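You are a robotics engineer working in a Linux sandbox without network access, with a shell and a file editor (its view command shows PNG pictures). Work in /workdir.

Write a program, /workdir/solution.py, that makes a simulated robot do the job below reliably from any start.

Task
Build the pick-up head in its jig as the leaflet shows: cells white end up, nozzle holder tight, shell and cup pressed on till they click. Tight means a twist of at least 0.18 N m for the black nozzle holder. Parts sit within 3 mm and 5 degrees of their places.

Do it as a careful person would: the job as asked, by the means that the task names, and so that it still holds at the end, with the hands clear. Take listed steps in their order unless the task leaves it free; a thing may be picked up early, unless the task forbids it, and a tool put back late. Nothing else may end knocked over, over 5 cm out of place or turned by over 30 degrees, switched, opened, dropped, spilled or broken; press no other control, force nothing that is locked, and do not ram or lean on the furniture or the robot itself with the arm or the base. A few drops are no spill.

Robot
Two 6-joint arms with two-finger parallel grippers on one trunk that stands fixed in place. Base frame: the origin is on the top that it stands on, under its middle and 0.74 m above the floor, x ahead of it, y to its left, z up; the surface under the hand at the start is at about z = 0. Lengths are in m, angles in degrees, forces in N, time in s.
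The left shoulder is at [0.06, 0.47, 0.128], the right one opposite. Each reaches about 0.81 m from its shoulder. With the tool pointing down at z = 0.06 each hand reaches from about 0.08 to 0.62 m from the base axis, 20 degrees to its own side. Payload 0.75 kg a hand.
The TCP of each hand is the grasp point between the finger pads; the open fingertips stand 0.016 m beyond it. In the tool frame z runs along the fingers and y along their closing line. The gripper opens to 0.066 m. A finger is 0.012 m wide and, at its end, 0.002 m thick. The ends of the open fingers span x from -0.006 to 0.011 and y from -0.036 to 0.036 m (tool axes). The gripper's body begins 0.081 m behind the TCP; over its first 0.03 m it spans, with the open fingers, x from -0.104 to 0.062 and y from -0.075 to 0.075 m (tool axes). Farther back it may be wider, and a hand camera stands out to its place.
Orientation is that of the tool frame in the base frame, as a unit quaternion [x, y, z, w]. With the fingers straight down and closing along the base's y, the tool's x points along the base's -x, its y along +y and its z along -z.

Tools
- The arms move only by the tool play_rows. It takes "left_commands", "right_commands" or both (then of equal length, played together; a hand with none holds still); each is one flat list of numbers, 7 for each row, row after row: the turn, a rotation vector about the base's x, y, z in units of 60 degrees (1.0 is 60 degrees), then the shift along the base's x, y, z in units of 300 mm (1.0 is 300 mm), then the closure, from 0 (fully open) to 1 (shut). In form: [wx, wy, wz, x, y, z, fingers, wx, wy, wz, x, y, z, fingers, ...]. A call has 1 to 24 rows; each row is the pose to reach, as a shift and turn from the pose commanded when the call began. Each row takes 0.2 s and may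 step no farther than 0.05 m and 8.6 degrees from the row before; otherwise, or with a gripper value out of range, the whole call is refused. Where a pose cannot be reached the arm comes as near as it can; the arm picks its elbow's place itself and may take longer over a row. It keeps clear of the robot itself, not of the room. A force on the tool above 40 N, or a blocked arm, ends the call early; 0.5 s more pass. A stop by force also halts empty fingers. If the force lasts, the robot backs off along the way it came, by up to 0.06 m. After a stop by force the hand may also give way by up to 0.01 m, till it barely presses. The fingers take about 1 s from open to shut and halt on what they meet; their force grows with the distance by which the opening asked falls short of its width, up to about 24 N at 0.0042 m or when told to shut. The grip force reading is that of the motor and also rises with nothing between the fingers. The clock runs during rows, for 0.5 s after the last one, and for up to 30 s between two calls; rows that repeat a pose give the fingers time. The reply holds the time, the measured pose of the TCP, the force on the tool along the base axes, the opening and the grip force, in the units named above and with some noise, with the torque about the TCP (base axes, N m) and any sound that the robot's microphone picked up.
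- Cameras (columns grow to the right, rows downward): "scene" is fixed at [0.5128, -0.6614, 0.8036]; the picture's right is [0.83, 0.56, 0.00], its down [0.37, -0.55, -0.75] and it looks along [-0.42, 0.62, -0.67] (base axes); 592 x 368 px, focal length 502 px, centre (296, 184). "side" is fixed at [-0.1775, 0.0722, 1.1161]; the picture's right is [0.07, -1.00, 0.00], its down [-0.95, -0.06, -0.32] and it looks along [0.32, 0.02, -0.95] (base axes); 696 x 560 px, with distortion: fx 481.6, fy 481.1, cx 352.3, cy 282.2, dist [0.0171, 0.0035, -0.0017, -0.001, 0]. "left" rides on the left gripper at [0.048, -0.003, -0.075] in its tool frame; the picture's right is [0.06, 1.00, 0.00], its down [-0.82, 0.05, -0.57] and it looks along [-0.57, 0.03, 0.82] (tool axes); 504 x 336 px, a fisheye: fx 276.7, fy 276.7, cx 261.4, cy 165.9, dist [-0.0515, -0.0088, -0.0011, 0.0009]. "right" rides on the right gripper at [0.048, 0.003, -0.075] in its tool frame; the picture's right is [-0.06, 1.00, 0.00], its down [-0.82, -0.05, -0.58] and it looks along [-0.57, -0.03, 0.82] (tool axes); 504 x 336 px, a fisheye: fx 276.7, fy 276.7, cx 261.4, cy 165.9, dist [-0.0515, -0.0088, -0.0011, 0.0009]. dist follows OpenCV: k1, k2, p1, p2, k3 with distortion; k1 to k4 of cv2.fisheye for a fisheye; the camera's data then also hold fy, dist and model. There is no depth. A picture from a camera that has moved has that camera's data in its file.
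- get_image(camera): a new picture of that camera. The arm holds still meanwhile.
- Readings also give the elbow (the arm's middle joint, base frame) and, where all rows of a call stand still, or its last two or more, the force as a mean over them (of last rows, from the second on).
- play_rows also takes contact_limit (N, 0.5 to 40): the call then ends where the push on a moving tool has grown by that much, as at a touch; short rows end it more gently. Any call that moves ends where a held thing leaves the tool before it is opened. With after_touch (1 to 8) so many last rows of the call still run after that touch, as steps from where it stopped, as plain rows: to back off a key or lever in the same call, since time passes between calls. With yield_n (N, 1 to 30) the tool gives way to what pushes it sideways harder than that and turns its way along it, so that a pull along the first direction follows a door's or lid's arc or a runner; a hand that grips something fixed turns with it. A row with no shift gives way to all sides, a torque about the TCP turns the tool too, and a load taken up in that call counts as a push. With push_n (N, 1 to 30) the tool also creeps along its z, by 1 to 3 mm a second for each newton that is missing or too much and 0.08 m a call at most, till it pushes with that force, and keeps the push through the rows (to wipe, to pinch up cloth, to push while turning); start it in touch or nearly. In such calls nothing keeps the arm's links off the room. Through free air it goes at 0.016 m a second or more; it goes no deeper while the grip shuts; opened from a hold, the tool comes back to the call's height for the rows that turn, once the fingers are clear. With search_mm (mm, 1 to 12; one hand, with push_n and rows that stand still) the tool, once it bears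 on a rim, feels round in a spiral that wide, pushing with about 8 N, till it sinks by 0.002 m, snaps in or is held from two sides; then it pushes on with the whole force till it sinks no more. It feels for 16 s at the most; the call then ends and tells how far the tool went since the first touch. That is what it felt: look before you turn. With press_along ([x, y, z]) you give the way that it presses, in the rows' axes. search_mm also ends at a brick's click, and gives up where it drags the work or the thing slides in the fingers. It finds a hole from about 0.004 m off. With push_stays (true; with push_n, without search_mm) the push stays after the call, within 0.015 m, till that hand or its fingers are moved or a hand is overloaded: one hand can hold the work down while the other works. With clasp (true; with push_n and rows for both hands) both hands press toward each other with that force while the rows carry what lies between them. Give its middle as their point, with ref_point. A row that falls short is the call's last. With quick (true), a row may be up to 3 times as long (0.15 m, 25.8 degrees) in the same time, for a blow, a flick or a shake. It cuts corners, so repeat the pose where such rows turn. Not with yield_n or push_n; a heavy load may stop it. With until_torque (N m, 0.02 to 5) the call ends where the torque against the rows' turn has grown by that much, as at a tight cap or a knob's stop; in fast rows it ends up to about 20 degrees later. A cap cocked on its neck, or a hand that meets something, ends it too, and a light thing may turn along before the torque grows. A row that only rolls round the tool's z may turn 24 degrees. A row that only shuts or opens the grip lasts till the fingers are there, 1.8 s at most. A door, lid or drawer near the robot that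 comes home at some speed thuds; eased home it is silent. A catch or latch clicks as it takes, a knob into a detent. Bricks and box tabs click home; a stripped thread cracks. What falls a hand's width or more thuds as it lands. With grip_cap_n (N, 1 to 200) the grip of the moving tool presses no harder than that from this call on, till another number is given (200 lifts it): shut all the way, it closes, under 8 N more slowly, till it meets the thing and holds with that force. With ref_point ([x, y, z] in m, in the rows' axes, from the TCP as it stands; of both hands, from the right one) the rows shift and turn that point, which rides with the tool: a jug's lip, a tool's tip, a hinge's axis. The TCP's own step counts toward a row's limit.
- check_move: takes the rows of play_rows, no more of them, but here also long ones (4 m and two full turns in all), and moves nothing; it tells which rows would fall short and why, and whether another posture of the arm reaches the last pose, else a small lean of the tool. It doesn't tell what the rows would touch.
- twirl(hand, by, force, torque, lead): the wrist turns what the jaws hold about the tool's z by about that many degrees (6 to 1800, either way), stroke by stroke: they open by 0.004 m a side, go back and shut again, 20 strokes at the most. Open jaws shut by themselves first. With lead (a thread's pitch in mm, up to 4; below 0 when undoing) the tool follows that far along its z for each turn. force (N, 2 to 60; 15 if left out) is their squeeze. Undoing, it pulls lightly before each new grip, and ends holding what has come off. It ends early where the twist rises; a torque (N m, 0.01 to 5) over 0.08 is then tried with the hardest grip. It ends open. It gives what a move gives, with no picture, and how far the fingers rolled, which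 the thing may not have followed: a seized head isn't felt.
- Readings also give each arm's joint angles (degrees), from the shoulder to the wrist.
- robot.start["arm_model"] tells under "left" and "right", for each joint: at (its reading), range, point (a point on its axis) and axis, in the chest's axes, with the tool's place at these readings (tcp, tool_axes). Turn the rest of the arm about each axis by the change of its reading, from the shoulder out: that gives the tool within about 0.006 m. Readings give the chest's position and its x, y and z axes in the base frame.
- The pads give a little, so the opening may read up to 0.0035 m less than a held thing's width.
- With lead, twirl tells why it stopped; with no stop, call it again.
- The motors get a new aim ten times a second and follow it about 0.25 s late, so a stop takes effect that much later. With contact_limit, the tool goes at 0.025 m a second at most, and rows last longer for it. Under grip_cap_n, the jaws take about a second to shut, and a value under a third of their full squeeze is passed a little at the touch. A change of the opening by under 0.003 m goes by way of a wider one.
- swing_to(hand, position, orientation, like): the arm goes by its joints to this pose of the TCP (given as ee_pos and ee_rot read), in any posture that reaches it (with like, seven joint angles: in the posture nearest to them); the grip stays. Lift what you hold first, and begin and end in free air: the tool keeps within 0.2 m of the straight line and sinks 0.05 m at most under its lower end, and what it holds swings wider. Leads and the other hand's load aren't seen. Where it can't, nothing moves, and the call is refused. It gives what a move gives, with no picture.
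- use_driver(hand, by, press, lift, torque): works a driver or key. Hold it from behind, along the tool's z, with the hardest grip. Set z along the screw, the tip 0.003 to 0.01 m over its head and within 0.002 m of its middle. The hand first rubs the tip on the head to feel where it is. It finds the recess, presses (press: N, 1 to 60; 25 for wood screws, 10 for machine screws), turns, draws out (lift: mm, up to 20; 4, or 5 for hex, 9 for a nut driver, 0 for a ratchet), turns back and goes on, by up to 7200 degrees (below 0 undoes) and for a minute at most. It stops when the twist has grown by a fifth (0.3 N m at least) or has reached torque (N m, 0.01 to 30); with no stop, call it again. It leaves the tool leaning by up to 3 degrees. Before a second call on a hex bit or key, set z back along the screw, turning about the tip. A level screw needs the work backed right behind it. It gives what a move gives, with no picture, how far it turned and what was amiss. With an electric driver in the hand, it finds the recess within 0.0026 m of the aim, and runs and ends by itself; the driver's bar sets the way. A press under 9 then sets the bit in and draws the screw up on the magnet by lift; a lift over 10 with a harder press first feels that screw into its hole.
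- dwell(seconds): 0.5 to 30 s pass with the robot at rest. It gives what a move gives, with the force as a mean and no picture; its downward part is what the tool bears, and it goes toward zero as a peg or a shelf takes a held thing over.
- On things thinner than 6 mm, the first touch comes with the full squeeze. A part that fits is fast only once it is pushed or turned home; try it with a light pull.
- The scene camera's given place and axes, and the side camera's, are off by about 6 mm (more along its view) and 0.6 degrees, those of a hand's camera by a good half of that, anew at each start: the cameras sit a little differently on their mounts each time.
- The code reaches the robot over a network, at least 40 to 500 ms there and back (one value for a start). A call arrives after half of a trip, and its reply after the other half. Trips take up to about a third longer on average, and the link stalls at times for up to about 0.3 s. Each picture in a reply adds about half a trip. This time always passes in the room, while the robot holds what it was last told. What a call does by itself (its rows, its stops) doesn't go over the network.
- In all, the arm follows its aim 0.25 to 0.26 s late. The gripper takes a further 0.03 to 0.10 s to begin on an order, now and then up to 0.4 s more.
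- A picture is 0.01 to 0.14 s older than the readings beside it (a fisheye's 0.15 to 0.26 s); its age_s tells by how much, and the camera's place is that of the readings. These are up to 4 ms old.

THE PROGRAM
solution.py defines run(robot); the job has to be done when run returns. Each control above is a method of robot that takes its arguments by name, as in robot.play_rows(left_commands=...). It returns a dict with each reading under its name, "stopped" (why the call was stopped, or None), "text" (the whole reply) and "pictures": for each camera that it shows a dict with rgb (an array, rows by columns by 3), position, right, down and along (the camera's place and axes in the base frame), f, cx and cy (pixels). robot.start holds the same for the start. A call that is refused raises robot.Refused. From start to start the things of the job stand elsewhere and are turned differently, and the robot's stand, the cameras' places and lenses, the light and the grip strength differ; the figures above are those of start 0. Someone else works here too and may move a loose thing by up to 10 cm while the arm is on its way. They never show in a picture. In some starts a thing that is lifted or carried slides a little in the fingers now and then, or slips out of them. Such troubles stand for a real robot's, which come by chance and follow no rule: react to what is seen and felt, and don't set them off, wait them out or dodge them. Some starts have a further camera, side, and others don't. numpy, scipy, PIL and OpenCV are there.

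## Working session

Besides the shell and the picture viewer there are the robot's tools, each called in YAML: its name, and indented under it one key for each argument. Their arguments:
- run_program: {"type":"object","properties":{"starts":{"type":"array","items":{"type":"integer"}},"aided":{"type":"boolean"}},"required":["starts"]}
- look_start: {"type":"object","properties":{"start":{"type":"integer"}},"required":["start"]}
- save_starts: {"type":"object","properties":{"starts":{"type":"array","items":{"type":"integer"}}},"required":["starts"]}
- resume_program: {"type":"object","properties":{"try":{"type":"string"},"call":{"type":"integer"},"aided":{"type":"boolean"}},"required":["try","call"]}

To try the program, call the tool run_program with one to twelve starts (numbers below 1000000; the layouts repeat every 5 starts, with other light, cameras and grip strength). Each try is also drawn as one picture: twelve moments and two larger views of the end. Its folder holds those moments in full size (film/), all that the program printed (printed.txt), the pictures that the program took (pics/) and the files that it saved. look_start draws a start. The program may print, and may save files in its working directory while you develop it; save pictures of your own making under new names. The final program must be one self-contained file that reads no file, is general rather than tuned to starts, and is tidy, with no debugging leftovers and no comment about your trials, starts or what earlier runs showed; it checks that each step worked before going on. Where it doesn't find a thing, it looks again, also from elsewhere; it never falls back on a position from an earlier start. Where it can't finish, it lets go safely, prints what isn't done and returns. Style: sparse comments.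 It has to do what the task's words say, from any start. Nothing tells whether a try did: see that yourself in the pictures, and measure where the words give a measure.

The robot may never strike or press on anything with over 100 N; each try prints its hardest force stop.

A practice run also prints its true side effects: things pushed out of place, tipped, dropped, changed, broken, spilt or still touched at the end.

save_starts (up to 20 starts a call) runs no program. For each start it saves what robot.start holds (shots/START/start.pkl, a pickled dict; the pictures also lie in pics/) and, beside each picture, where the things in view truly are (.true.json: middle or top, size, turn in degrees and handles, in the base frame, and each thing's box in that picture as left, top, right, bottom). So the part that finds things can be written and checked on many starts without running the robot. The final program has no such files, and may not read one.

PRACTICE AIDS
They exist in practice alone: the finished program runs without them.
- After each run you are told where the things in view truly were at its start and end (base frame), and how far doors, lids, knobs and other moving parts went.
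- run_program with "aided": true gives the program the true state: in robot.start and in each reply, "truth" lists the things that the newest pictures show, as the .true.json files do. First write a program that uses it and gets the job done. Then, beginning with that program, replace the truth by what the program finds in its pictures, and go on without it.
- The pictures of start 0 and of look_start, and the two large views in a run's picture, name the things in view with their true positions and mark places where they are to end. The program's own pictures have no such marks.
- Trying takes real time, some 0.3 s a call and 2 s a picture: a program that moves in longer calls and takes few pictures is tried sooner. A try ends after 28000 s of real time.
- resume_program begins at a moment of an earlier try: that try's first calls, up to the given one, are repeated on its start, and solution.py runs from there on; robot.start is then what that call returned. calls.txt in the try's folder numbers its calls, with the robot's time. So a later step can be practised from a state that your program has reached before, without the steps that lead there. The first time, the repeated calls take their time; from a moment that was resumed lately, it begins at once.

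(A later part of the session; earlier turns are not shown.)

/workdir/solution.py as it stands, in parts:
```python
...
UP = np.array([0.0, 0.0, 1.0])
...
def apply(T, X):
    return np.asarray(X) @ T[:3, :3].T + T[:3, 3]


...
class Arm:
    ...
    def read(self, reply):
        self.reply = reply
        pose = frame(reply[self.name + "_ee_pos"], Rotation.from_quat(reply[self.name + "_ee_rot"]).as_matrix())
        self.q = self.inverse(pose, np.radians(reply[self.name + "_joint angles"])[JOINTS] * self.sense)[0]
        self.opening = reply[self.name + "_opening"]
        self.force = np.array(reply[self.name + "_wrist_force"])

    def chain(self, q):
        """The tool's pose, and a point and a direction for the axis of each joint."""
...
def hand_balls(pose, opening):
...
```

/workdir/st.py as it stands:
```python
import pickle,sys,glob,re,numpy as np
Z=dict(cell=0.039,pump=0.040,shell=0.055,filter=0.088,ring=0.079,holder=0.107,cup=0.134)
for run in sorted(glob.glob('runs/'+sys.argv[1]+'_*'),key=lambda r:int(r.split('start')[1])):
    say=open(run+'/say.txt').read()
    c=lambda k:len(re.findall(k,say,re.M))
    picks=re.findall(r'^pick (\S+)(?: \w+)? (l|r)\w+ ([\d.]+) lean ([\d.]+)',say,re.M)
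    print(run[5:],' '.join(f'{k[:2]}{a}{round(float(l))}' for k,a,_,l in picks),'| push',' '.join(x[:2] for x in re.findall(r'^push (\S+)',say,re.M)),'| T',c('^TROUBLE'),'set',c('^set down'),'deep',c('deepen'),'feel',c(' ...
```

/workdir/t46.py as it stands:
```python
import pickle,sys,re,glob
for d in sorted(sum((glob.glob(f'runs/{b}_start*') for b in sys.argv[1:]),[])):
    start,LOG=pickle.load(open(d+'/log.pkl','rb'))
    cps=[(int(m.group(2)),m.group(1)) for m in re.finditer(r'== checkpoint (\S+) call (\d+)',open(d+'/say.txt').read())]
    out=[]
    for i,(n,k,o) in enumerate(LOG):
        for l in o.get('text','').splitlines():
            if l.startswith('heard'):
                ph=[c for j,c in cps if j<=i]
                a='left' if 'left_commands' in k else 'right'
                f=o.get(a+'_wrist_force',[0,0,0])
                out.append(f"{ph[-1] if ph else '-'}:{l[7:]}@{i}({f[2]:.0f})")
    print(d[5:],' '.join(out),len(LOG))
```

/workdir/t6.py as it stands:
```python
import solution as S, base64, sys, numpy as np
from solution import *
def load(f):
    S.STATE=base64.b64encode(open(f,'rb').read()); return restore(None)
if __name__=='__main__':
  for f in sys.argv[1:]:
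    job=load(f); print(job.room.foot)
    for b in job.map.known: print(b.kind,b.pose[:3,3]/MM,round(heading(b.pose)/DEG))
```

run_program:
  starts: [110,111,112,113,114,115,116,117,118,119]

```text
start 110: the program ran to its end; ended at 1125 s after 710 calls; force stops 0; side effects: none; picture: runs/052_start110/film.png
truly, at the start (base frame, m): purple cell middle [0.015, 0.256, 0.029], turned 103.0 degrees; purple cell middle [0.026, 0.212, 0.029], turned 103.0 degrees; small air pump middle [0.036, 0.168, 0.03], turned 103.0 degrees; yellow filter middle [0.046, 0.124, 0.016], turned 103.0 degrees; green seal ring middle [0.171, -0.023, 0.015], turned 82.0 degrees; white shell middle [0.164, 0.212, 0.035], turned -95.0 degrees; black nozzle holder middle [0.117, -0.131, 0.026], turned 128.0 degrees; red suction cup middle [0.211, -0.146, 0.009], turned 115.0 degrees; leaflet middle [0.439, -0.53, 0.133], turned -90.0 degrees; white sample box right lid wing middle [0.201, -0.499, 0.002], turned to 0.0 degrees (shut 90.0, open 0.0); white sample box right back ear middle [0.212, -0.6, 0.002], turned to 0.0 degrees (shut 90.0, open 0.0); white sample box right side middle [0.212, -0.702, 0.002], turned to -0.0 degrees (shut 90.0, open 0.0); white sample box lid middle [0.1, -0.502, 0.002], turned to -0.0 degrees (shut 90.0, open 0.0); white sample box lid flap middle [0.1, -0.41, 0.002], turned to 0.0 degrees (shut 90.0, open 0.0); white sample box back wall middle [0.1, -0.599, 0.002], turned to -0.0 degrees (shut 90.0, open 0.0); white sample box middle [0.1, -0.702, 0.002], turned 0.0 degrees
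truly, at the end (base frame, m): purple cell middle [0.15, 0.08, 0.039], turned 128.0 degrees; purple cell middle [0.15, 0.099, 0.039], turned 122.0 degrees; small air pump middle [0.131, 0.09, 0.04], turned 169.0 degrees; yellow filter middle [0.14, 0.09, 0.088], turned 121.0 degrees; green seal ring middle [0.141, 0.09, 0.079], turned 85.0 degrees; white shell middle [0.14, 0.09, 0.055], turned -90.0 degrees; black nozzle holder middle [0.14, 0.09, 0.107], turned 118.0 degrees; red suction cup middle [0.14, 0.09, 0.134], turned 120.0 degrees; leaflet middle [0.439, -0.53, 0.133], turned -90.0 degrees; white sample box right lid wing middle [0.201, -0.499, 0.002], turned to 0.0 degrees (shut 90.0, open 0.0); white sample box lid flap middle [0.1, -0.41, 0.002], turned to 0.0 degrees (shut 90.0, open 0.0); white sample box lid middle [0.1, -0.502, 0.002], turned to -0.0 degrees (shut 90.0, open 0.0); white sample box right back ear middle [0.212, -0.6, 0.002], turned to 0.0 degrees (shut 90.0, open 0.0); white sample box back wall middle [0.1, -0.599, 0.002], turned to -0.0 degrees (shut 90.0, open 0.0); parts block middle [0.031, 0.19, 0.007], turned -77.0 degrees; leaflet middle [0.425, -0.046, 0.133], turned -83.0 degrees
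truly, parts that move: white sample box right lid wing turns from 90 (shut) to 0 (open) degrees: 0 at the start, 0 to 0 on the way, 0 at the end; white sample box right back ear turns from 90 (shut) to 0 (open) degrees: 0 at the start, 0 to 0 on the way, 0 at the end; white sample box right side turns from 90 (shut) to 0 (open) degrees: -0 at the start, -0 to -0 on the way, -0 at the end; white sample box lid turns from 90 (shut) to 0 (open) degrees: -0 at the start, -0 to -0 on the way, -0 at the end; white sample box lid flap turns from 90 (shut) to 0 (open) degrees: 0 at the start, 0 to 0 on the way, 0 at the end; white sample box back wall turns from 90 (shut) to 0 (open) degrees: -0 at the start, -0 to -0 on the way, -0 at the end
The pick-up head is built.

start 111: the program ran to its end; ended at 1109 s after 679 calls; force stops 0; side effects: none; picture: runs/052_start111/film.png
truly, at the start (base frame, m): purple cell middle [0.064, 0.304, 0.029], turned 87.0 degrees; purple cell middle [0.061, 0.259, 0.029], turned 87.0 degrees; small air pump middle [0.058, 0.214, 0.03], turned 87.0 degrees; yellow filter middle [0.056, 0.169, 0.016], turned 87.0 degrees; green seal ring middle [0.131, -0.076, 0.015], turned 74.0 degrees; white shell middle [0.242, 0.225, 0.035], turned -88.0 degrees; black nozzle holder middle [0.039, -0.076, 0.026], turned 95.0 degrees; red suction cup middle [0.109, -0.152, 0.009], turned 117.0 degrees; leaflet middle [0.313, -0.054, 0.133], turned -100.0 degrees; seal rest middle [0.131, -0.076, 0.008], turned -106.0 degrees; grey end plate middle [0.09, 0.04, 0.018], turned -90.0 degrees; parts block middle [0.06, 0.236, 0.007], turned -93.0 degrees
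truly, at the end (base frame, m): purple cell middle [0.1, 0.031, 0.039], turned 87.0 degrees; purple cell middle [0.1, 0.049, 0.039], turned 89.0 degrees; small air pump middle [0.081, 0.04, 0.04], turned 136.0 degrees; yellow filter middle [0.09, 0.04, 0.088], turned 92.0 degrees; green seal ring middle [0.09, 0.04, 0.079], turned 69.0 degrees; white shell middle [0.09, 0.04, 0.055], turned -90.0 degrees; black nozzle holder middle [0.09, 0.04, 0.107], turned 157.0 degrees; red suction cup middle [0.09, 0.04, 0.134], turned 118.0 degrees; leaflet middle [0.389, -0.58, 0.133], turned -90.0 degrees; white sample box right lid wing middle [0.152, -0.549, 0.002], turned to 0.0 degrees (shut 90.0, open 0.0); parts block middle [0.06, 0.236, 0.007], turned -93.0 degrees; leaflet middle [0.313, -0.054, 0.133], turned -100.0 degrees; white sample box lid middle [0.05, -0.552, 0.002], turned to -0.0 degrees (shut 90.0, open 0.0); white sample box right back ear middle [0.162, -0.65, 0.002], turned to 0.0 degrees (shut 90.0, open 0.0); seal rest middle [0.126, -0.075, 0.008], turned -106.0 degrees; white sample box back wall middle [0.05, -0.649, 0.002], turned to -0.0 degrees (shut 90.0, open 0.0)
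truly, parts that move: white sample box right lid wing turns from 90 (shut) to 0 (open) degrees: 0 at the start, 0 to 0 on the way, 0 at the end; white sample box lid turns from 90 (shut) to 0 (open) degrees: -0 at the start, -0 to -0 on the way, -0 at the end; white sample box right back ear turns from 90 (shut) to 0 (open) degrees: 0 at the start, 0 to 0 on the way, 0 at the end; white sample box back wall turns from 90 (shut) to 0 (open) degrees: -0 at the start, -0 to -0 on the way, -0 at the end; white sample box left lid wing turns from 90 (shut) to 0 (open) degrees: 0 at the start, 0 to 0 on the way, 0 at the end
The pick-up head is built.

start 112: the program ran to its end; ended at 1104 s after 686 calls; force stops 0; side effects: none; picture: runs/052_start112/film.png
truly, at the start (base frame, m): purple cell middle [0.003, 0.338, 0.029], turned 93.0 degrees; purple cell middle [0.005, 0.293, 0.029], turned 93.0 degrees; small air pump middle [0.007, 0.248, 0.03], turned 93.0 degrees; yellow filter middle [0.009, 0.203, 0.016], turned 93.0 degrees; green seal ring middle [0.033, -0.097, 0.015], turned 63.0 degrees; white shell middle [0.104, 0.336, 0.035], turned -98.0 degrees; black nozzle holder middle [0.173, 0.001, 0.026], turned 103.0 degrees; red suction cup middle [0.131, -0.231, 0.009], turned 115.0 degrees; leaflet middle [0.439, -0.53, 0.133], turned -90.0 degrees; white sample box right lid wing middle [0.201, -0.499, 0.002], turned to 0.0 degrees (shut 90.0, open 0.0); white sample box right back ear middle [0.212, -0.6, 0.002], turned to 0.0 degrees (shut 90.0, open 0.0); white sample box right side middle [0.212, -0.702, 0.002], turned to -0.0 degrees (shut 90.0, open 0.0); white sample box lid middle [0.1, -0.502, 0.002], turned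 to -0.0 degrees (shut 90.0, open 0.0); white sample box lid flap middle [0.1, -0.41, 0.002], turned to 0.0 degrees (shut 90.0, open 0.0); white sample box back wall middle [0.1, -0.599, 0.002], turned to -0.0 degrees (shut 90.0, open 0.0); leaflet middle [0.369, 0.106, 0.133], turned -92.0 degrees
truly, at the end (base frame, m): purple cell middle [0.15, 0.08, 0.039], turned 147.0 degrees; purple cell middle [0.15, 0.099, 0.039], turned 123.0 degrees; small air pump middle [0.131, 0.09, 0.04], turned 179.0 degrees; yellow filter middle [0.14, 0.09, 0.088], turned 105.0 degrees; green seal ring middle [0.14, 0.09, 0.079], turned -30.0 degrees; white shell middle [0.14, 0.09, 0.055], turned -90.0 degrees; black nozzle holder middle [0.14, 0.09, 0.107], turned 102.0 degrees; red suction cup middle [0.14, 0.09, 0.134], turned 154.0 degrees; leaflet middle [0.439, -0.53, 0.133], turned -90.0 degrees; white sample box right lid wing middle [0.201, -0.499, 0.002], turned to 0.0 degrees (shut 90.0, open 0.0); white sample box lid flap middle [0.1, -0.41, 0.002], turned to 0.0 degrees (shut 90.0, open 0.0); leaflet middle [0.369, 0.106, 0.133], turned -92.0 degrees; white sample box lid middle [0.1, -0.502, 0.002], turned to -0.0 degrees (shut 90.0, open 0.0); white sample box right back ear middle [0.212, -0.6, 0.002], turned to 0.0 degrees (shut 90.0, open 0.0); parts block middle [0.006, 0.27, 0.007], turned -87.0 degrees; white sample box back wall middle [0.1, -0.599, 0.002], turned to -0.0 degrees (shut 90.0, open 0.0)
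truly, parts that move: white sample box right lid wing turns from 90 (shut) to 0 (open) degrees: 0 at the start, 0 to 0 on the way, 0 at the end; white sample box right back ear turns from 90 (shut) to 0 (open) degrees: 0 at the start, 0 to 0 on the way, 0 at the end; white sample box right side turns from 90 (shut) to 0 (open) degrees: -0 at the start, -0 to -0 on the way, -0 at the end; white sample box lid turns from 90 (shut) to 0 (open) degrees: -0 at the start, -0 to -0 on the way, -0 at the end; white sample box lid flap turns from 90 (shut) to 0 (open) degrees: 0 at the start, 0 to 0 on the way, 0 at the end; white sample box back wall turns from 90 (shut) to 0 (open) degrees: -0 at the start, -0 to -0 on the way, -0 at the end
The pick-up head is built.

start 113: the program ran to its end; ended at 1005 s after 715 calls; force stops 0; side effects: none; picture: runs/052_start113/film.png
truly, at the start (base frame, m): purple cell middle [0.009, 0.309, 0.029], turned 102.0 degrees; purple cell middle [0.018, 0.265, 0.029], turned 102.0 degrees; small air pump middle [0.027, 0.221, 0.03], turned 102.0 degrees; yellow filter middle [0.036, 0.177, 0.016], turned 102.0 degrees; green seal ring middle [0.027, -0.118, 0.015], turned 68.0 degrees; white shell middle [0.248, 0.142, 0.035], turned -74.0 degrees; black nozzle holder middle [0.144, -0.174, 0.026], turned 117.0 degrees; red suction cup middle [0.189, -0.29, 0.009], turned 115.0 degrees; leaflet middle [0.389, -0.58, 0.133], turned -90.0 degrees; leaflet middle [0.392, 0.15, 0.133], turned -89.0 degrees; white sample box right lid wing middle [0.151, -0.549, 0.002], turned to 0.0 degrees (shut 90.0, open 0.0); white sample box right back ear middle [0.162, -0.65, 0.002], turned to 0.0 degrees (shut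 90.0, open 0.0); white sample box lid middle [0.05, -0.552, 0.002], turned to -0.0 degrees (shut 90.0, open 0.0); parts block middle [0.023, 0.243, 0.007], turned -78.0 degrees; white sample box back wall middle [0.05, -0.649, 0.002], turned to -0.0 degrees (shut 90.0, open 0.0)
truly, at the end (base frame, m): purple cell middle [0.1, 0.03, 0.039], turned -83.0 degrees; purple cell middle [0.1, 0.049, 0.039], turned 101.0 degrees; small air pump middle [0.081, 0.04, 0.04], turned -103.0 degrees; yellow filter middle [0.09, 0.04, 0.088], turned 109.0 degrees; green seal ring middle [0.091, 0.041, 0.079], turned 58.0 degrees; white shell middle [0.09, 0.04, 0.055], turned -91.0 degrees; black nozzle holder middle [0.09, 0.04, 0.107], turned 124.0 degrees; red suction cup middle [0.09, 0.04, 0.134], turned 140.0 degrees; leaflet middle [0.389, -0.58, 0.133], turned -90.0 degrees; leaflet middle [0.392, 0.15, 0.133], turned -89.0 degrees; white sample box right lid wing middle [0.151, -0.549, 0.002], turned to 0.0 degrees (shut 90.0, open 0.0); white sample box lid middle [0.05, -0.552, 0.002], turned to -0.0 degrees (shut 90.0, open 0.0); parts block middle [0.022, 0.241, 0.007], turned -79.0 degrees; white sample box right back ear middle [0.162, -0.65, 0.002], turned to 0.0 degrees (shut 90.0, open 0.0)
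truly, parts that move: white sample box right lid wing turns from 90 (shut) to 0 (open) degrees: 0 at the start, 0 to 0 on the way, 0 at the end; white sample box right back ear turns from 90 (shut) to 0 (open) degrees: 0 at the start, 0 to 0 on the way, 0 at the end; white sample box lid turns from 90 (shut) to 0 (open) degrees: -0 at the start, -0 to -0 on the way, -0 at the end; white sample box back wall turns from 90 (shut) to 0 (open) degrees: -0 at the start, -0 to -0 on the way, -0 at the end; white sample box right side turns from 90 (shut) to 0 (open) degrees: -0 at the start, -0 to -0 on the way, -0 at the end; white sample box left lid wing turns from 90 (shut) to 0 (open) degrees: 0 at the start, 0 to 0 on the way, 0 at the end
The pick-up head is built.

start 114: the program ran to its end; ended at 1216 s after 810 calls; force stops 0; side effects: none; picture: runs/052_start114/film.png
truly, at the start (base frame, m): purple cell middle [0.104, -0.301, 0.029], turned -119.0 degrees; purple cell middle [0.126, -0.261, 0.029], turned -119.0 degrees; small air pump middle [0.148, -0.222, 0.03], turned -119.0 degrees; yellow filter middle [0.17, -0.183, 0.016], turned -119.0 degrees; green seal ring middle [0.055, 0.095, 0.015], turned -58.0 degrees; white shell middle [0.018, -0.308, 0.035], turned 97.0 degrees; black nozzle holder middle [0.098, -0.034, 0.026], turned -129.0 degrees; red suction cup middle [-0.036, 0.131, 0.009], turned -98.0 degrees; white sample box left lid wing middle [0.151, 0.449, 0.002], turned to 0.0 degrees (shut 90.0, open 0.0); white sample box left back ear middle [0.162, 0.55, 0.002], turned to 0.0 degrees (shut 90.0, open 0.0); white sample box left side middle [0.162, 0.652, 0.002], turned to 0.0 degrees (shut 90.0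, open 0.0); parts block middle [0.137, -0.242, 0.007], turned 61.0 degrees; white sample box lid middle [0.05, 0.452, 0.002], turned to -0.0 degrees (shut 90.0, open 0.0); white sample box back wall middle [0.05, 0.549, 0.002], turned to -0.0 degrees (shut 90.0, open 0.0); white sample box lid flap middle [0.05, 0.36, 0.002], turned to 0.0 degrees (shut 90.0, open 0.0); white sample box left front ear middle [0.162, 0.754, 0.002], turned to -0.0 degrees (shut 90.0, open 0.0)
truly, at the end (base frame, m): purple cell middle [0.0, -0.13, 0.039], turned -123.0 degrees; purple cell middle [0.0, -0.15, 0.039], turned -68.0 degrees; small air pump middle [0.02, -0.14, 0.04], turned 33.0 degrees; yellow filter middle [0.01, -0.14, 0.088], turned -89.0 degrees; green seal ring middle [0.011, -0.14, 0.079], turned -51.0 degrees; white shell middle [0.01, -0.14, 0.055], turned 90.0 degrees; black nozzle holder middle [0.01, -0.14, 0.107], turned -97.0 degrees; red suction cup middle [0.01, -0.14, 0.134], turned -51.0 degrees; white sample box left lid wing middle [0.151, 0.449, 0.002], turned to 0.0 degrees (shut 90.0, open 0.0); parts block middle [0.138, -0.241, 0.007], turned 61.0 degrees; white sample box left back ear middle [0.162, 0.55, 0.002], turned to 0.0 degrees (shut 90.0, open 0.0); white sample box lid flap middle [0.05, 0.36, 0.002], turned to 0.0 degrees (shut 90.0, open 0.0); white sample box lid middle [0.05, 0.452, 0.002], turned to -0.0 degrees (shut 90.0, open 0.0); white sample box back wall middle [0.05, 0.549, 0.002], turned to -0.0 degrees (shut 90.0, open 0.0); white sample box left side middle [0.162, 0.652, 0.002], turned to 0.0 degrees (shut 90.0, open 0.0); white sample box right lid wing middle [-0.051, 0.449, 0.002], turned to 0.0 degrees (shut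 90.0, open 0.0)
truly, parts that move: white sample box left lid wing turns from 90 (shut) to 0 (open) degrees: 0 at the start, 0 to 0 on the way, 0 at the end; white sample box left back ear turns from 90 (shut) to 0 (open) degrees: 0 at the start, 0 to 0 on the way, 0 at the end; white sample box left side turns from 90 (shut) to 0 (open) degrees: 0 at the start, 0 to 0 on the way, 0 at the end; white sample box lid turns from 90 (shut) to 0 (open) degrees: -0 at the start, -0 to -0 on the way, -0 at the end; white sample box back wall turns from 90 (shut) to 0 (open) degrees: -0 at the start, -0 to -0 on the way, -0 at the end; white sample box lid flap turns from 90 (shut) to 0 (open) degrees: 0 at the start, 0 to 0 on the way, 0 at the end; white sample box left front ear turns from 90 (shut) to 0 (open) degrees: -0 at the start, -0 to -0 on the way, -0 at the end; white sample box right lid wing turns from 90 (shut) to 0 (open) degrees: 0 at the start, 0 to 0 on the way, 0 at the end
The pick-up head is built.

start 115: the program ran to its end; ended at 1122 s after 642 calls; force stops 0; side effects: none; picture: runs/052_start115/film.png
truly, at the start (base frame, m): purple cell middle [0.015, 0.256, 0.029], turned 103.0 degrees; purple cell middle [0.026, 0.212, 0.029], turned 103.0 degrees; small air pump middle [0.036, 0.168, 0.03], turned 103.0 degrees; yellow filter middle [0.046, 0.124, 0.016], turned 103.0 degrees; green seal ring middle [0.171, -0.023, 0.015], turned 82.0 degrees; white shell middle [0.164, 0.212, 0.035], turned -95.0 degrees; black nozzle holder middle [0.117, -0.131, 0.026], turned 128.0 degrees; red suction cup middle [0.211, -0.146, 0.009], turned 115.0 degrees; leaflet middle [0.439, -0.53, 0.133], turned -90.0 degrees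; white sample box right lid wing middle [0.201, -0.499, 0.002], turned to 0.0 degrees (shut 90.0, open 0.0); white sample box right back ear middle [0.212, -0.6, 0.002], turned to 0.0 degrees (shut 90.0, open 0.0); white sample box right side middle [0.212, -0.702, 0.002], turned to -0.0 degrees (shut 90.0, open 0.0); white sample box lid middle [0.1, -0.502, 0.002], turned to -0.0 degrees (shut 90.0, open 0.0); white sample box lid flap middle [0.1, -0.41, 0.002], turned to 0.0 degrees (shut 90.0, open 0.0); white sample box back wall middle [0.1, -0.599, 0.002], turned to -0.0 degrees (shut 90.0, open 0.0); white sample box middle [0.1, -0.702, 0.002], turned 0.0 degrees
truly, at the end (base frame, m): purple cell middle [0.149, 0.08, 0.039], turned 127.0 degrees; purple cell middle [0.15, 0.099, 0.039], turned 122.0 degrees; small air pump middle [0.131, 0.09, 0.04], turned 170.0 degrees; yellow filter middle [0.14, 0.09, 0.088], turned 122.0 degrees; green seal ring middle [0.139, 0.09, 0.079], turned 75.0 degrees; white shell middle [0.14, 0.09, 0.055], turned -90.0 degrees; black nozzle holder middle [0.14, 0.09, 0.107], turned 119.0 degrees; red suction cup middle [0.14, 0.09, 0.134], turned 123.0 degrees; leaflet middle [0.439, -0.53, 0.133], turned -90.0 degrees; white sample box right lid wing middle [0.201, -0.499, 0.002], turned to 0.0 degrees (shut 90.0, open 0.0); white sample box lid flap middle [0.1, -0.41, 0.002], turned to 0.0 degrees (shut 90.0, open 0.0); white sample box lid middle [0.1, -0.502, 0.002], turned to -0.0 degrees (shut 90.0, open 0.0); white sample box right back ear middle [0.212, -0.6, 0.002], turned to 0.0 degrees (shut 90.0, open 0.0); white sample box back wall middle [0.1, -0.599, 0.002], turned to -0.0 degrees (shut 90.0, open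 0.0); parts block middle [0.031, 0.19, 0.007], turned -77.0 degrees; leaflet middle [0.425, -0.046, 0.133], turned -83.0 degrees
truly, parts that move: white sample box right lid wing turns from 90 (shut) to 0 (open) degrees: 0 at the start, 0 to 0 on the way, 0 at the end; white sample box right back ear turns from 90 (shut) to 0 (open) degrees: 0 at the start, 0 to 0 on the way, 0 at the end; white sample box right side turns from 90 (shut) to 0 (open) degrees: -0 at the start, -0 to -0 on the way, -0 at the end; white sample box lid turns from 90 (shut) to 0 (open) degrees: -0 at the start, -0 to -0 on the way, -0 at the end; white sample box lid flap turns from 90 (shut) to 0 (open) degrees: 0 at the start, 0 to 0 on the way, 0 at the end; white sample box back wall turns from 90 (shut) to 0 (open) degrees: -0 at the start, -0 to -0 on the way, -0 at the end
The pick-up head is built.

start 116: the program ran to its end; ended at 1035 s after 736 calls; force stops 0; side effects: none; picture: runs/052_start116/film.png
truly, at the start (base frame, m): purple cell middle [0.064, 0.304, 0.029], turned 87.0 degrees; purple cell middle [0.061, 0.259, 0.029], turned 87.0 degrees; small air pump middle [0.058, 0.214, 0.03], turned 87.0 degrees; yellow filter middle [0.056, 0.169, 0.016], turned 87.0 degrees; green seal ring middle [0.131, -0.076, 0.015], turned 74.0 degrees; white shell middle [0.243, 0.225, 0.035], turned -88.0 degrees; black nozzle holder middle [0.039, -0.076, 0.026], turned 95.0 degrees; red suction cup middle [0.109, -0.152, 0.009], turned 117.0 degrees; leaflet middle [0.313, -0.055, 0.133], turned -100.0 degrees; seal rest middle [0.131, -0.076, 0.008], turned -106.0 degrees; grey end plate middle [0.09, 0.04, 0.018], turned -90.0 degrees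; parts block middle [0.06, 0.236, 0.007], turned -93.0 degrees
truly, at the end (base frame, m): purple cell middle [0.099, 0.03, 0.039], turned 93.0 degrees; purple cell middle [0.1, 0.049, 0.039], turned 90.0 degrees; small air pump middle [0.081, 0.039, 0.04], turned 148.0 degrees; yellow filter middle [0.09, 0.04, 0.088], turned 88.0 degrees; green seal ring middle [0.09, 0.04, 0.079], turned 69.0 degrees; white shell middle [0.09, 0.04, 0.055], turned -90.0 degrees; black nozzle holder middle [0.09, 0.04, 0.107], turned 96.0 degrees; red suction cup middle [0.09, 0.04, 0.134], turned 125.0 degrees; leaflet middle [0.389, -0.58, 0.133], turned -90.0 degrees; white sample box right lid wing middle [0.151, -0.549, 0.002], turned to 0.0 degrees (shut 90.0, open 0.0); parts block middle [0.06, 0.235, 0.007], turned -93.0 degrees; leaflet middle [0.313, -0.055, 0.133], turned -100.0 degrees; white sample box lid middle [0.05, -0.552, 0.002], turned to -0.0 degrees (shut 90.0, open 0.0); white sample box right back ear middle [0.162, -0.65, 0.002], turned to 0.0 degrees (shut 90.0, open 0.0); seal rest middle [0.126, -0.076, 0.008], turned -106.0 degrees; white sample box back wall middle [0.05, -0.649, 0.002], turned to -0.0 degrees (shut 90.0, open 0.0)
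truly, parts that move: white sample box right lid wing turns from 90 (shut) to 0 (open) degrees: 0 at the start, 0 to 0 on the way, 0 at the end; white sample box lid turns from 90 (shut) to 0 (open) degrees: -0 at the start, -0 to -0 on the way, -0 at the end; white sample box right back ear turns from 90 (shut) to 0 (open) degrees: 0 at the start, 0 to 0 on the way, 0 at the end; white sample box back wall turns from 90 (shut) to 0 (open) degrees: -0 at the start, -0 to -0 on the way, -0 at the end; white sample box left lid wing turns from 90 (shut) to 0 (open) degrees: 0 at the start, 0 to 0 on the way, 0 at the end
The pick-up head is built.

start 117: the program ran to its end; ended at 1033 s after 673 calls; force stops 0; side effects: none; picture: runs/052_start117/film.png
truly, at the start (base frame, m): purple cell middle [0.003, 0.338, 0.029], turned 93.0 degrees; purple cell middle [0.005, 0.293, 0.029], turned 93.0 degrees; small air pump middle [0.007, 0.248, 0.03], turned 93.0 degrees; yellow filter middle [0.009, 0.203, 0.016], turned 93.0 degrees; green seal ring middle [0.033, -0.097, 0.015], turned 63.0 degrees; white shell middle [0.104, 0.336, 0.035], turned -98.0 degrees; black nozzle holder middle [0.173, 0.001, 0.026], turned 103.0 degrees; red suction cup middle [0.131, -0.231, 0.009], turned 115.0 degrees; leaflet middle [0.439, -0.53, 0.133], turned -90.0 degrees; white sample box right lid wing middle [0.201, -0.499, 0.002], turned to 0.0 degrees (shut 90.0, open 0.0); white sample box right back ear middle [0.212, -0.6, 0.002], turned to 0.0 degrees (shut 90.0, open 0.0); leaflet middle [0.369, 0.106, 0.133], turned -92.0 degrees; white sample box right side middle [0.212, -0.702, 0.002], turned to -0.0 degrees (shut 90.0, open 0.0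); white sample box lid middle [0.1, -0.502, 0.002], turned to -0.0 degrees (shut 90.0, open 0.0); white sample box lid flap middle [0.1, -0.41, 0.002], turned to 0.0 degrees (shut 90.0, open 0.0); white sample box back wall middle [0.1, -0.599, 0.002], turned to -0.0 degrees (shut 90.0, open 0.0)
truly, at the end (base frame, m): purple cell middle [0.15, 0.08, 0.039], turned 148.0 degrees; purple cell middle [0.15, 0.099, 0.039], turned 123.0 degrees; small air pump middle [0.131, 0.09, 0.04], turned -170.0 degrees; yellow filter middle [0.14, 0.09, 0.088], turned 122.0 degrees; green seal ring middle [0.14, 0.09, 0.079], turned -27.0 degrees; white shell middle [0.14, 0.09, 0.055], turned -91.0 degrees; black nozzle holder middle [0.14, 0.09, 0.107], turned 97.0 degrees; red suction cup middle [0.14, 0.09, 0.134], turned 94.0 degrees; leaflet middle [0.439, -0.53, 0.133], turned -90.0 degrees; white sample box right lid wing middle [0.201, -0.499, 0.002], turned to 0.0 degrees (shut 90.0, open 0.0); white sample box lid flap middle [0.1, -0.41, 0.002], turned to 0.0 degrees (shut 90.0, open 0.0); leaflet middle [0.369, 0.106, 0.133], turned -92.0 degrees; white sample box lid middle [0.1, -0.502, 0.002], turned to -0.0 degrees (shut 90.0, open 0.0); white sample box right back ear middle [0.212, -0.6, 0.002], turned to 0.0 degrees (shut 90.0, open 0.0); parts block middle [0.006, 0.269, 0.007], turned -87.0 degrees; white sample box back wall middle [0.1, -0.599, 0.002], turned to -0.0 degrees (shut 90.0, open 0.0)
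truly, parts that move: white sample box right lid wing turns from 90 (shut) to 0 (open) degrees: 0 at the start, 0 to 0 on the way, 0 at the end; white sample box right back ear turns from 90 (shut) to 0 (open) degrees: 0 at the start, 0 to 0 on the way, 0 at the end; white sample box right side turns from 90 (shut) to 0 (open) degrees: -0 at the start, -0 to -0 on the way, -0 at the end; white sample box lid turns from 90 (shut) to 0 (open) degrees: -0 at the start, -0 to -0 on the way, -0 at the end; white sample box lid flap turns from 90 (shut) to 0 (open) degrees: 0 at the start, 0 to 0 on the way, 0 at the end; white sample box back wall turns from 90 (shut) to 0 (open) degrees: -0 at the start, -0 to -0 on the way, -0 at the end; white sample box left lid wing turns from 90 (shut) to 0 (open) degrees: 0 at the start, 0 to 0 on the way, 0 at the end
The pick-up head is built.

start 118: the program ran to its end; ended at 2217 s after 1184 calls; force stops 0; side effects: none; picture: runs/052_start118/film.png
truly, at the start (base frame, m): purple cell middle [0.009, 0.309, 0.029], turned 102.0 degrees; purple cell middle [0.018, 0.265, 0.029], turned 102.0 degrees; small air pump middle [0.027, 0.221, 0.03], turned 102.0 degrees; yellow filter middle [0.036, 0.177, 0.016], turned 102.0 degrees; green seal ring middle [0.027, -0.118, 0.015], turned 68.0 degrees; white shell middle [0.248, 0.142, 0.035], turned -74.0 degrees; black nozzle holder middle [0.144, -0.174, 0.026], turned 117.0 degrees; red suction cup middle [0.189, -0.29, 0.009], turned 115.0 degrees; leaflet middle [0.389, -0.58, 0.133], turned -90.0 degrees; leaflet middle [0.392, 0.15, 0.133], turned -89.0 degrees; white sample box right lid wing middle [0.151, -0.549, 0.002], turned to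 0.0 degrees (shut 90.0, open 0.0); white sample box right back ear middle [0.162, -0.65, 0.002], turned to 0.0 degrees (shut 90.0, open 0.0); white sample box lid middle [0.05, -0.552, 0.002], turned to -0.0 degrees (shut 90.0, open 0.0); parts block middle [0.023, 0.243, 0.007], turned -78.0 degrees; white sample box back wall middle [0.05, -0.649, 0.002], turned to -0.0 degrees (shut 90.0, open 0.0)
truly, at the end (base frame, m): purple cell middle [0.1, 0.03, 0.039], turned -34.0 degrees; purple cell middle [0.1, 0.05, 0.039], turned 143.0 degrees; small air pump middle [0.081, 0.04, 0.04], turned -122.0 degrees; green seal ring middle [0.091, 0.04, 0.079], turned 59.0 degrees; white shell middle [0.09, 0.04, 0.055], turned -90.0 degrees; black nozzle holder middle [0.09, 0.04, 0.107], turned 116.0 degrees; red suction cup middle [0.09, 0.04, 0.134], turned 145.0 degrees; leaflet middle [0.412, -0.589, 0.133], turned -96.0 degrees; leaflet middle [0.392, 0.15, 0.133], turned -89.0 degrees; white sample box right lid wing middle [0.151, -0.549, 0.002], turned to 0.0 degrees (shut 90.0, open 0.0); white sample box lid middle [0.05, -0.552, 0.002], turned to -0.0 degrees (shut 90.0, open 0.0); parts block middle [0.023, 0.241, 0.007], turned -78.0 degrees; white sample box right back ear middle [0.162, -0.65, 0.002], turned to 0.0 degrees (shut 90.0, open 0.0)
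truly, parts that move: white sample box right lid wing turns from 90 (shut) to 0 (open) degrees: 0 at the start, 0 to 0 on the way, 0 at the end; white sample box right back ear turns from 90 (shut) to 0 (open) degrees: 0 at the start, 0 to 0 on the way, 0 at the end; white sample box lid turns from 90 (shut) to 0 (open) degrees: -0 at the start, -0 to -0 on the way, -0 at the end; white sample box back wall turns from 90 (shut) to 0 (open) degrees: -0 at the start, -0 to -0 on the way, -0 at the end; white sample box right side turns from 90 (shut) to 0 (open) degrees: -0 at the start, -0 to -0 on the way, -0 at the end; white sample box left lid wing turns from 90 (shut) to 0 (open) degrees: 0 at the start, 0 to 0 on the way, 0 at the end
Fitting the cup: the cup could not be picked up.
Fitting the cup: the cup could not be picked up.
Fitting the cup: the cup could not be picked up.
Fitting the cup: the cup could not be picked up.
The pick-up head is built.

start 119: the program ran to its end; ended at 1241 s after 834 calls; force stops 0; side effects: none; picture: runs/052_start119/film.png
truly, at the start (base frame, m): purple cell middle [0.104, -0.301, 0.029], turned -119.0 degrees; purple cell middle [0.126, -0.261, 0.029], turned -119.0 degrees; small air pump middle [0.148, -0.222, 0.03], turned -119.0 degrees; yellow filter middle [0.17, -0.183, 0.016], turned -119.0 degrees; green seal ring middle [0.055, 0.095, 0.015], turned -58.0 degrees; white shell middle [0.018, -0.308, 0.035], turned 97.0 degrees; black nozzle holder middle [0.098, -0.034, 0.026], turned -129.0 degrees; red suction cup middle [-0.036, 0.131, 0.009], turned -98.0 degrees; white sample box left lid wing middle [0.152, 0.449, 0.002], turned to 0.0 degrees (shut 90.0, open 0.0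); white sample box left back ear middle [0.162, 0.55, 0.002], turned to 0.0 degrees (shut 90.0, open 0.0); white sample box left side middle [0.162, 0.652, 0.002], turned to 0.0 degrees (shut 90.0, open 0.0); parts block middle [0.137, -0.242, 0.007], turned 61.0 degrees
truly, at the end (base frame, m): purple cell middle [0.001, -0.13, 0.039], turned -145.0 degrees; purple cell middle [0.0, -0.149, 0.039], turned -68.0 degrees; small air pump middle [0.02, -0.14, 0.04], turned -41.0 degrees; yellow filter middle [0.01, -0.139, 0.088], turned -97.0 degrees; green seal ring middle [0.01, -0.14, 0.079], turned -51.0 degrees; white shell middle [0.01, -0.14, 0.055], turned 90.0 degrees; black nozzle holder middle [0.01, -0.14, 0.107], turned -96.0 degrees; red suction cup middle [0.01, -0.14, 0.134], turned -50.0 degrees; white sample box left lid wing middle [0.152, 0.449, 0.002], turned to 0.0 degrees (shut 90.0, open 0.0); parts block middle [0.138, -0.238, 0.007], turned 60.0 degrees; white sample box left back ear middle [0.162, 0.55, 0.002], turned to 0.0 degrees (shut 90.0, open 0.0); white sample box lid flap middle [0.05, 0.36, 0.002], turned to 0.0 degrees (shut 90.0, open 0.0); white sample box lid middle [0.05, 0.452, 0.002], turned to -0.0 degrees (shut 90.0, open 0.0); white sample box back wall middle [0.05, 0.549, 0.002], turned to -0.0 degrees (shut 90.0, open 0.0); white sample box left side middle [0.162, 0.652, 0.002], turned to 0.0 degrees (shut 90.0, open 0.0); white sample box right lid wing middle [-0.051, 0.449, 0.002], turned to 0.0 degrees (shut 90.0, open 0.0)
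truly, parts that move: white sample box left lid wing turns from 90 (shut) to 0 (open) degrees: 0 at the start, 0 to 0 on the way, 0 at the end; white sample box left back ear turns from 90 (shut) to 0 (open) degrees: 0 at the start, 0 to 0 on the way, 0 at the end; white sample box left side turns from 90 (shut) to 0 (open) degrees: 0 at the start, 0 to 0 on the way, 0 at the end; white sample box lid turns from 90 (shut) to 0 (open) degrees: -0 at the start, -0 to -0 on the way, -0 at the end; white sample box back wall turns from 90 (shut) to 0 (open) degrees: -0 at the start, -0 to -0 on the way, -0 at the end; white sample box lid flap turns from 90 (shut) to 0 (open) degrees: 0 at the start, 0 to 0 on the way, 0 at the end; white sample box right lid wing turns from 90 (shut) to 0 (open) degrees: 0 at the start, 0 to 0 on the way, 0 at the end
The pick-up head is built.
```

```bash
cd /workdir && python3 st.py 052; python3 t46.py 052; for s in 110 111 112 113 114 115 116 117 118 119; do echo -n "$s: "; grep tighten runs/052_start$s/say.txt | tail -1 | awk '{printf "%s %s | ", $3, $4}'; done; echo; awk '/checkpoint 4/{f=1} /checkpoint 5/{f=0} f' runs/052_start118/say.txt | grep -v "sink\|step\|route" | cut -c1-170 | sed 's/  */ /g; s/\(\.[0-9][0-9]\)[0-9]\{4,\}/\1/g'; grep -c . runs/052_start118/say.txt; grep "enter\|calib\|leaflet" runs/052_start118/say.txt | head -12 | sed 's/  */ /g; s/\(\.[0-9][0-9]\)[0-9]\{4,\}/\1/g'
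```

```text
052_start110 cel0 cel0 pul0 shl0 fil0 sel0 nor12 cur12 | push se cu | T 0 set 0 deep 0 feel 1 enter 10 pop 0 ring ['18.02']
052_start111 cel6 cel20 pul0 shl0 shl28 fil0 sel0 nor12 cur0 | push cu | T 0 set 0 deep 0 feel 0 enter 7 pop 0 ring ['17.42']
052_start112 cel6 cel36 pul0 shl28 fil0 ser0 nol0 cur12 | push cu | T 0 set 0 deep 0 feel 1 enter 8 pop 0 ring ['18.81']
052_start113 cel12 cel20 pul0 shl6 fil0 ser0 nor0 cur0 | push cu | T 0 set 0 deep 0 feel 1 enter 7 pop 0 ring ['18.78']
052_start114 cer0 cer12 pur0 shr6 fir0 ser0 nor0 cul28 | push cu | T 0 set 0 deep 0 feel 0 enter 7 pop 0 ring ['19.1']
052_start115 cel0 cel0 pul0 shl0 fil0 sel0 nor12 cur12 | push cu | T 0 set 0 deep 0 feel 0 enter 6 pop 0 ring ['19.25']
052_start116 cel6 cel20 pul0 shl0 fil0 sel0 nol6 cur0 | push cu | T 0 set 0 deep 0 feel 1 enter 6 pop 11 ring ['18.24']
052_start117 cel6 cel36 pul0 shl28 fil0 ser0 nol0 cur12 | push se cu | T 0 set 0 deep 0 feel 0 enter 6 pop 0 ring ['17.62']
052_start118 cel12 cel20 pul0 shl0 fil0 ser0 nor0 cul6 cur130 cur130 cur130 cur130 cur130 cur130 cur130 cur130 cur130 cur130 cur130 cur130 cur130 cur130 cur130 cur130 cur130 cur130 cur130 cur130 cur130 cur130 cur130 cur130 cur130 cur0 | push se cu | T 4 set 0 deep 0 feel 0 enter 8 pop 0 ring ['18.71']
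052_start119 cer0 cer12 pur0 shr6 fir0 ser0 nor0 cul28 | push cu | T 0 set 0 deep 0 feel 0 enter 6 pop 0 ring ['19.26']
052_start110 3:snap@244(6) 7:snap@680(7) 710
052_start111 3:snap@216(9) 7:snap@645(7) 679
052_start112 3:snap@226(5) 7:snap@651(8) 686
052_start113 3:snap@234(5) 7:snap@684(5) 715
052_start114 3:snap@209(3) 7:snap@776(11) 810
052_start115 3:snap@202(8) 7:snap@610(10) 642
052_start116 3:snap@213(4) 6:pop@346(6) screw:snap@603(5) 7:snap@706(10) 736
052_start117 3:snap@216(7) 7:snap@640(8) 673
052_start118 3:snap@445(5) 7:snap@1153(6) 1184
052_start119 3:snap@214(8) 7:snap@800(5) 834
110: 0.203 0.236 | 111: 0.215 0.244 | 112: 0.202 0.240 | 113: 0.229 0.264 | 114: 0.236 0.265 | 115: 0.205 0.237 | 116: 0.228 0.242 | 117: 0.213 0.235 | 118: 0.223 0.265 | 119: 0.198 0.237 | 
== checkpoint 4 call 452 t None
pick filter left 0.98 lean 0.0 yaw 301.48
 look62 c454 [-0.12 0.55 -0.13 0.14 -0. 0.04] rack:1.00 jig:0.87 shel:0.85 filt:1.00 
 look63 c456 [ 0.19 -0.07 -0.12 0.01 0.05 -0.01] rack:0.96 jig:0.75 filt:1.00 
 look64 c459 [ 0.13 0.12 0.01 -0.01 -0.02 0.01] rack:0.98 jig:0.72 filt:0.74 
 held 0.0127 20.9 [ 3.3 -0. 26.71] [0.21 0. ]
 look65 c474 [-0.1 -0.16 0.18 -0.08 -0.01 -0.04] filt:0.96 rack:0.98 jig:0.78 held [ 2.58 0.03 27.29] [ 1.52 -0.05]
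insert filter 0.91
 look66 c476 [-0.08 -0.52 0.24 -0.12 0.03 0.06] filt:0.96 jig:0.80 shel:0.94 seal:0.72 held [ 2.3 0.07 27.49] [ 2.08 -0.03]
 look67 c478 [-0.03 0.2 -0.17 0.01 -0.02 -0.04] filt:0.96 jig:0.79 shel:0.88 seal:0.68 held [ 2.29 0.1 27.58] [ 2.18 -0.05]
 look68 c482 [-0.06 -0.14 -0.01 -0.02 0.01 -0.05] filt:0.93 jig:0.78 shel:0.91 seal:0.70 held [ 2.27 0.08 27.61] [ 2.27 -0.02]
 look69 c503 [0.17 0.09 0.14 0.05 0.03 0.13] jig:0.74 shel:0.69 nozz:0.83 
 merits [0.56 0.56 0.56 0.19 0.16 0.26]
 result [-0.19 0.03 -1.05 -0.05 -0.21 -0. ] []
1021
calibrate [ 1.38 0.71 6.26 -0.09 -0.01 0.05] 0.12 0.91
 enter rack 0.67 0.95 [ 16.35 254.14 6.5 ] [-0. 0. 1.]
 enter shell 0.79 0.87 [233.11 133.09 35.03] [ 0. -0. 1.]
 enter cup 0.72 0.7 [298.48 12.38 9. ] [ 0. -0. 1.]
 enter jig 0.53 0.75 [61.74 35.85 8.1 ] [ 0. -0. 1.]
calibrate [-2.68 -0.89 3.26 0.26 0.04 -0.26] 0.13 0.86
 enter seal ring 0.76 0.92 [ 17.52 -114.64 14.5 ] [-0. 0. 1.]
 enter nozzle holder 0.76 0.94 [ 139.87 -169.45 25.5 ] [0. 0. 1.]
leaflet 308.37 1 0.25 0.14 -0.10
 enter cup 0.95 0.91 [ 188.56 -290.56 9.04] [ 0. -0.05 -1. ]
 enter cup 0.95 0.85 [ 188.1 -293.22 9. ] [ 0. -0. 1.]
```

```bash
cd /workdir && awk '/checkpoint 7/{f=1} f' runs/052_start118/say.txt | grep -v "sink\|step\|route" | cut -c1-130 | sed 's/  */ /g; s/\(\.[0-9][0-9]\)[0-9]\{4,\}/\1/g' | head -40
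```

```text
== checkpoint 7 call 946 t None
pick cup left 13.66 lean 6.00 yaw 185.19
 look108 c950 [-0.31 0.1 0.05 0.04 0.19 0.04] jig:0.86 cup:0.00 
 look109 c951 [ 0.1 -0. 0.03 -0.02 -0. 0. ] jig:0.83 
 look110 c953 [ 0.08 -0.51 0.06 0.02 0.09 0.07] jig:0.85 shel:0.80 nozz:0.75 seal:0.84 
 look111 c955 [ 0.11 0.6 0.45 0.01 0.05 -0.05] rack:1.00 jig:0.89 shel:0.74 seal:0.63 nozz:0.85 
 look112 c957 [-0.02 0.22 -0.27 0.01 -0.01 0. ] rack:0.99 jig:0.69 shel:0.90 seal:0.64 nozz:0.56 
 look113 c959 [ 0.01 -0. -0.14 0.09 -0.08 0.04] rack:0.94 jig:0.78 shel:1.00 
 look114 c962 [-0.55 0.44 -0.18 0.31 0.18 -0.09] rack:1.00 jig:0.77 shel:0.77 
 look115 c964 [ 0.15 -0.33 0.19 -0.33 -0.16 0. ] rack:0.99 jig:0.82 
 look116 c967 [ 0.04 0.08 0.04 0.13 -0.13 0.04] jig:0.79 shel:0.85 seal:0.64 nozz:0.76 
 look117 c969 [-0.12 -0.42 -0.34 -0.11 -0.04 0.14] jig:0.79 shel:0.77 seal:0.84 nozz:0.78 
 look118 c971 [ 0. -0. 0.12 0.01 -0. -0.02] shel:0.83 seal:0.74 nozz:0.62 
 enter cup 0.95 0.91 [ 188.56 -290.56 9.04] [ 0. -0.05 -1. ]
pick cup right 36.49 lean 130.0 yaw 298.50
 look119 c974 [ 0.53 -0.57 -0.14 -0.23 -0.11 -0.03] cup:0.74 
 look120 c976 [-0.69 0.59 -0.24 0.04 0.02 0.03] cup:0.81 
pick cup right 7.07 lean 130.0 yaw 93.69
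 look121 c979 [ 0.12 -1.32 0.38 -0.14 -0.06 -0. ] cup:0.62 
 look122 c981 [-0.1 -0.11 -0.18 0.03 0.02 -0.01] cup:0.86 
pick cup right 7.22 lean 130.0 yaw 314.14
 look123 c983 [-0.4 0.77 0.18 0.09 0.04 -0.01] cup:0.93 
 look124 c985 [-0.84 0.12 0.53 -0.09 -0.14 -0.02] cup:0.72 
pick cup right 7.11 lean 130.0 yaw 107.51
 look125 c988 [ 0.42 -0.14 -0.37 0.05 0.08 -0. ] cup:0.94 
 look126 c990 [ 0.01 -0.09 -0.04 0.02 0.02 -0. ] cup:0.81 
pick cup right 7.2 lean 130.0 yaw 323.62
 look127 c993 [-0.17 0.22 -0.01 0.03 0.03 -0.01] cup:0.89 
 look128 c995 [-0.11 -0. 0.03 -0.02 -0.02 -0. ] cup:0.86 
TROUBLE the cup could not be picked up call 995
pick cup right 7.16 lean 130.0 yaw 131.00
 look129 c1004 [ 0.3 -0.27 -0.03 -0.01 -0.02 0.01] cup:0.67 
 look130 c1006 [-0. -0.09 -0. 0.01 0.02 -0. ] cup:0.86 
pick cup right 7.18 lean 130.0 yaw 330.98
 look131 c1009 [ 0.4 -0. -0.01 -0.02 -0.07 -0.01] cup:0.59 
 look132 c1011 [-0.2 0.03 -0.04 -0.01 -0.02 0. ] cup:0.74 
pick cup right 7.2 lean 130.0 yaw 118.51
 look133 c1013 [ 0.27 -0.51 0.15 -0.03 0.02 0.01] cup:0.76 
 look134 c1015 [-0.09 -0.01 -0.04 0.02 0.03 -0. ] cup:0.81 
pick cup right 7.22 lean 130.0 yaw 318.95
```

```bash
cd /workdir && grep "look" runs/052_start118/say.txt | awk '/filt:/{l=$0} END{print l}' | cut -c1-200; awk '/checkpoint 6/{f=1} /checkpoint screw/{f=0} f' runs/052_start118/say.txt | grep "look" | cut -c1-150 | sed 's/  */ /g' | tail -6; cat > t47.py <<'E'
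import pickle,sys,numpy as np
import solution as S
from solution import *
from t6 import load
job=load('runs/052_start118/state_7.pkl')
start,LOG=pickle.load(open('runs/052_start118/log.pkl','rb'))
arm=job.arms[1]
for i,(n,k,o) in enumerate(LOG):
    if 'right_ee_pos' not in o: continue
    arm.read(o)
    X,r=hand_balls(arm.pose,arm.opening)
    T,J,_=arm.chain(arm.q+arm.offsets)
    fore=np.linspace(J[2],apply(T,-0.214*UP),8); X=np.vstack([X,fore]); r=np.r_[r,np.full(8,0.045)]
    d=((0.389+0.52*(X[:,2]-0.133))-X[:,0])*0.89
    d=np.sqrt(d.clip(0)**2+(X[:,1]+0.37).clip(0)**2+(X[:,2]-0.266).clip(0)**2)-r
    if d.min()<0.02: print(i,n,round(d.min(),3),d.argmin()-len(d),X[d.argmin()].round(3),o['right_wrist_force'])
E
python3 t47.py | head -20
```

```text
 look107 c946 [ 0.39 -0.08 -0.21  0.13 -0.21 -0.25] jig:0.82 rack:0.91 shel:0.50 seal:0.62 filt:0.00 cup:0.00 
 look84 c586 [ 0.07 0.04 0.28 -0.06 0.03 -0.02] nozz:0.80 
 look85 c594 [ 0. 0.03 0.1 0.06 0.02 -0.01] nozz:0.82 jig:0.98 held [-0.41 -0.01 23.99] [ 0.5 -0.14]
 look86 c596 [-0.79 -0.34 -0.14 0.31 0.01 -0.25] nozz:0.75 jig:0.76 rack:0.99 shel:0.70 seal:0.72 cup:0.00 held [-0.32 -0.02 23.94] [ 0.47 -0.14]
 look87 c598 [ 0.05 -0.17 -0.24 0.03 -0.01 0.01] nozz:0.75 jig:0.82 rack:0.98 shel:0.69 seal:0.87 cup:0.00 held [-0.36 -0.01 23.95] [ 0.48 -0.16]
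 look88 c601 [ 0.07 0.01 -0.14 0.11 -0.04 0.06] nozz:0.68 jig:0.75 rack:0.96 shel:0.64 seal:0.90 held [-0.17 -0.02 23.89] [ 0.36 -0.12]
 look89 c618 [-0.15 0.09 -0.11 -0.02 0.09 0.05] jig:0.80 rack:0.99 shel:0.48 seal:0.59 filt:0.00 cup:0.00 
983 play_rows 0.006 -16 [ 0.31 -0.38  0.04] [-0.1, 0.7, 5.9]
993 play_rows -0.007 -1 [ 0.36 -0.38  0.17] [-0.5, 0.8, 6.8]
995 dwell -0.007 -1 [ 0.36 -0.38  0.17] [0.6, 0.5, 3.1]
996 dwell -0.007 -1 [ 0.36 -0.38  0.17] [-0.3, 0.7, 2.7]
997 play_rows -0.007 -1 [ 0.36 -0.38  0.17] [-3.4, -1.0, 1.7]
998 play_rows -0.007 -1 [ 0.36 -0.38  0.17] [-2.9, -0.5, 0.6]
1018 play_rows -0.011 -1 [ 0.37 -0.38  0.17] [0.3, 1.1, 3.9]
1028 play_rows 0.002 -1 [ 0.36 -0.39  0.17] [0.7, -0.5, 1.8]
1030 dwell 0.002 -1 [ 0.36 -0.39  0.17] [0.4, 0.0, 2.2]
1031 dwell 0.002 -1 [ 0.36 -0.4   0.17] [-0.1, -1.2, 1.2]
1032 play_rows 0.002 -1 [ 0.36 -0.4   0.17] [-0.9, 0.1, 0.8]
1033 play_rows 0.002 -1 [ 0.36 -0.4   0.17] [-1.7, -0.3, 1.0]
1042 play_rows -0.001 -16 [ 0.31 -0.38  0.04] [0.2, 0.3, 4.1]
1055 play_rows -0.007 -1 [ 0.36 -0.39  0.17] [1.7, 0.6, 3.1]
1070 play_rows -0.007 -1 [ 0.37 -0.38  0.17] [0.7, 1.1, 4.1]
1080 play_rows 0.001 -16 [ 0.31 -0.38  0.04] [1.5, 0.3, 2.7]
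1090 play_rows 0.001 -16 [ 0.31 -0.38  0.04] [1.2, 0.6, 2.7]
1105 play_rows -0.009 -1 [ 0.37 -0.37  0.17] [1.0, -0.2, 1.4]
```

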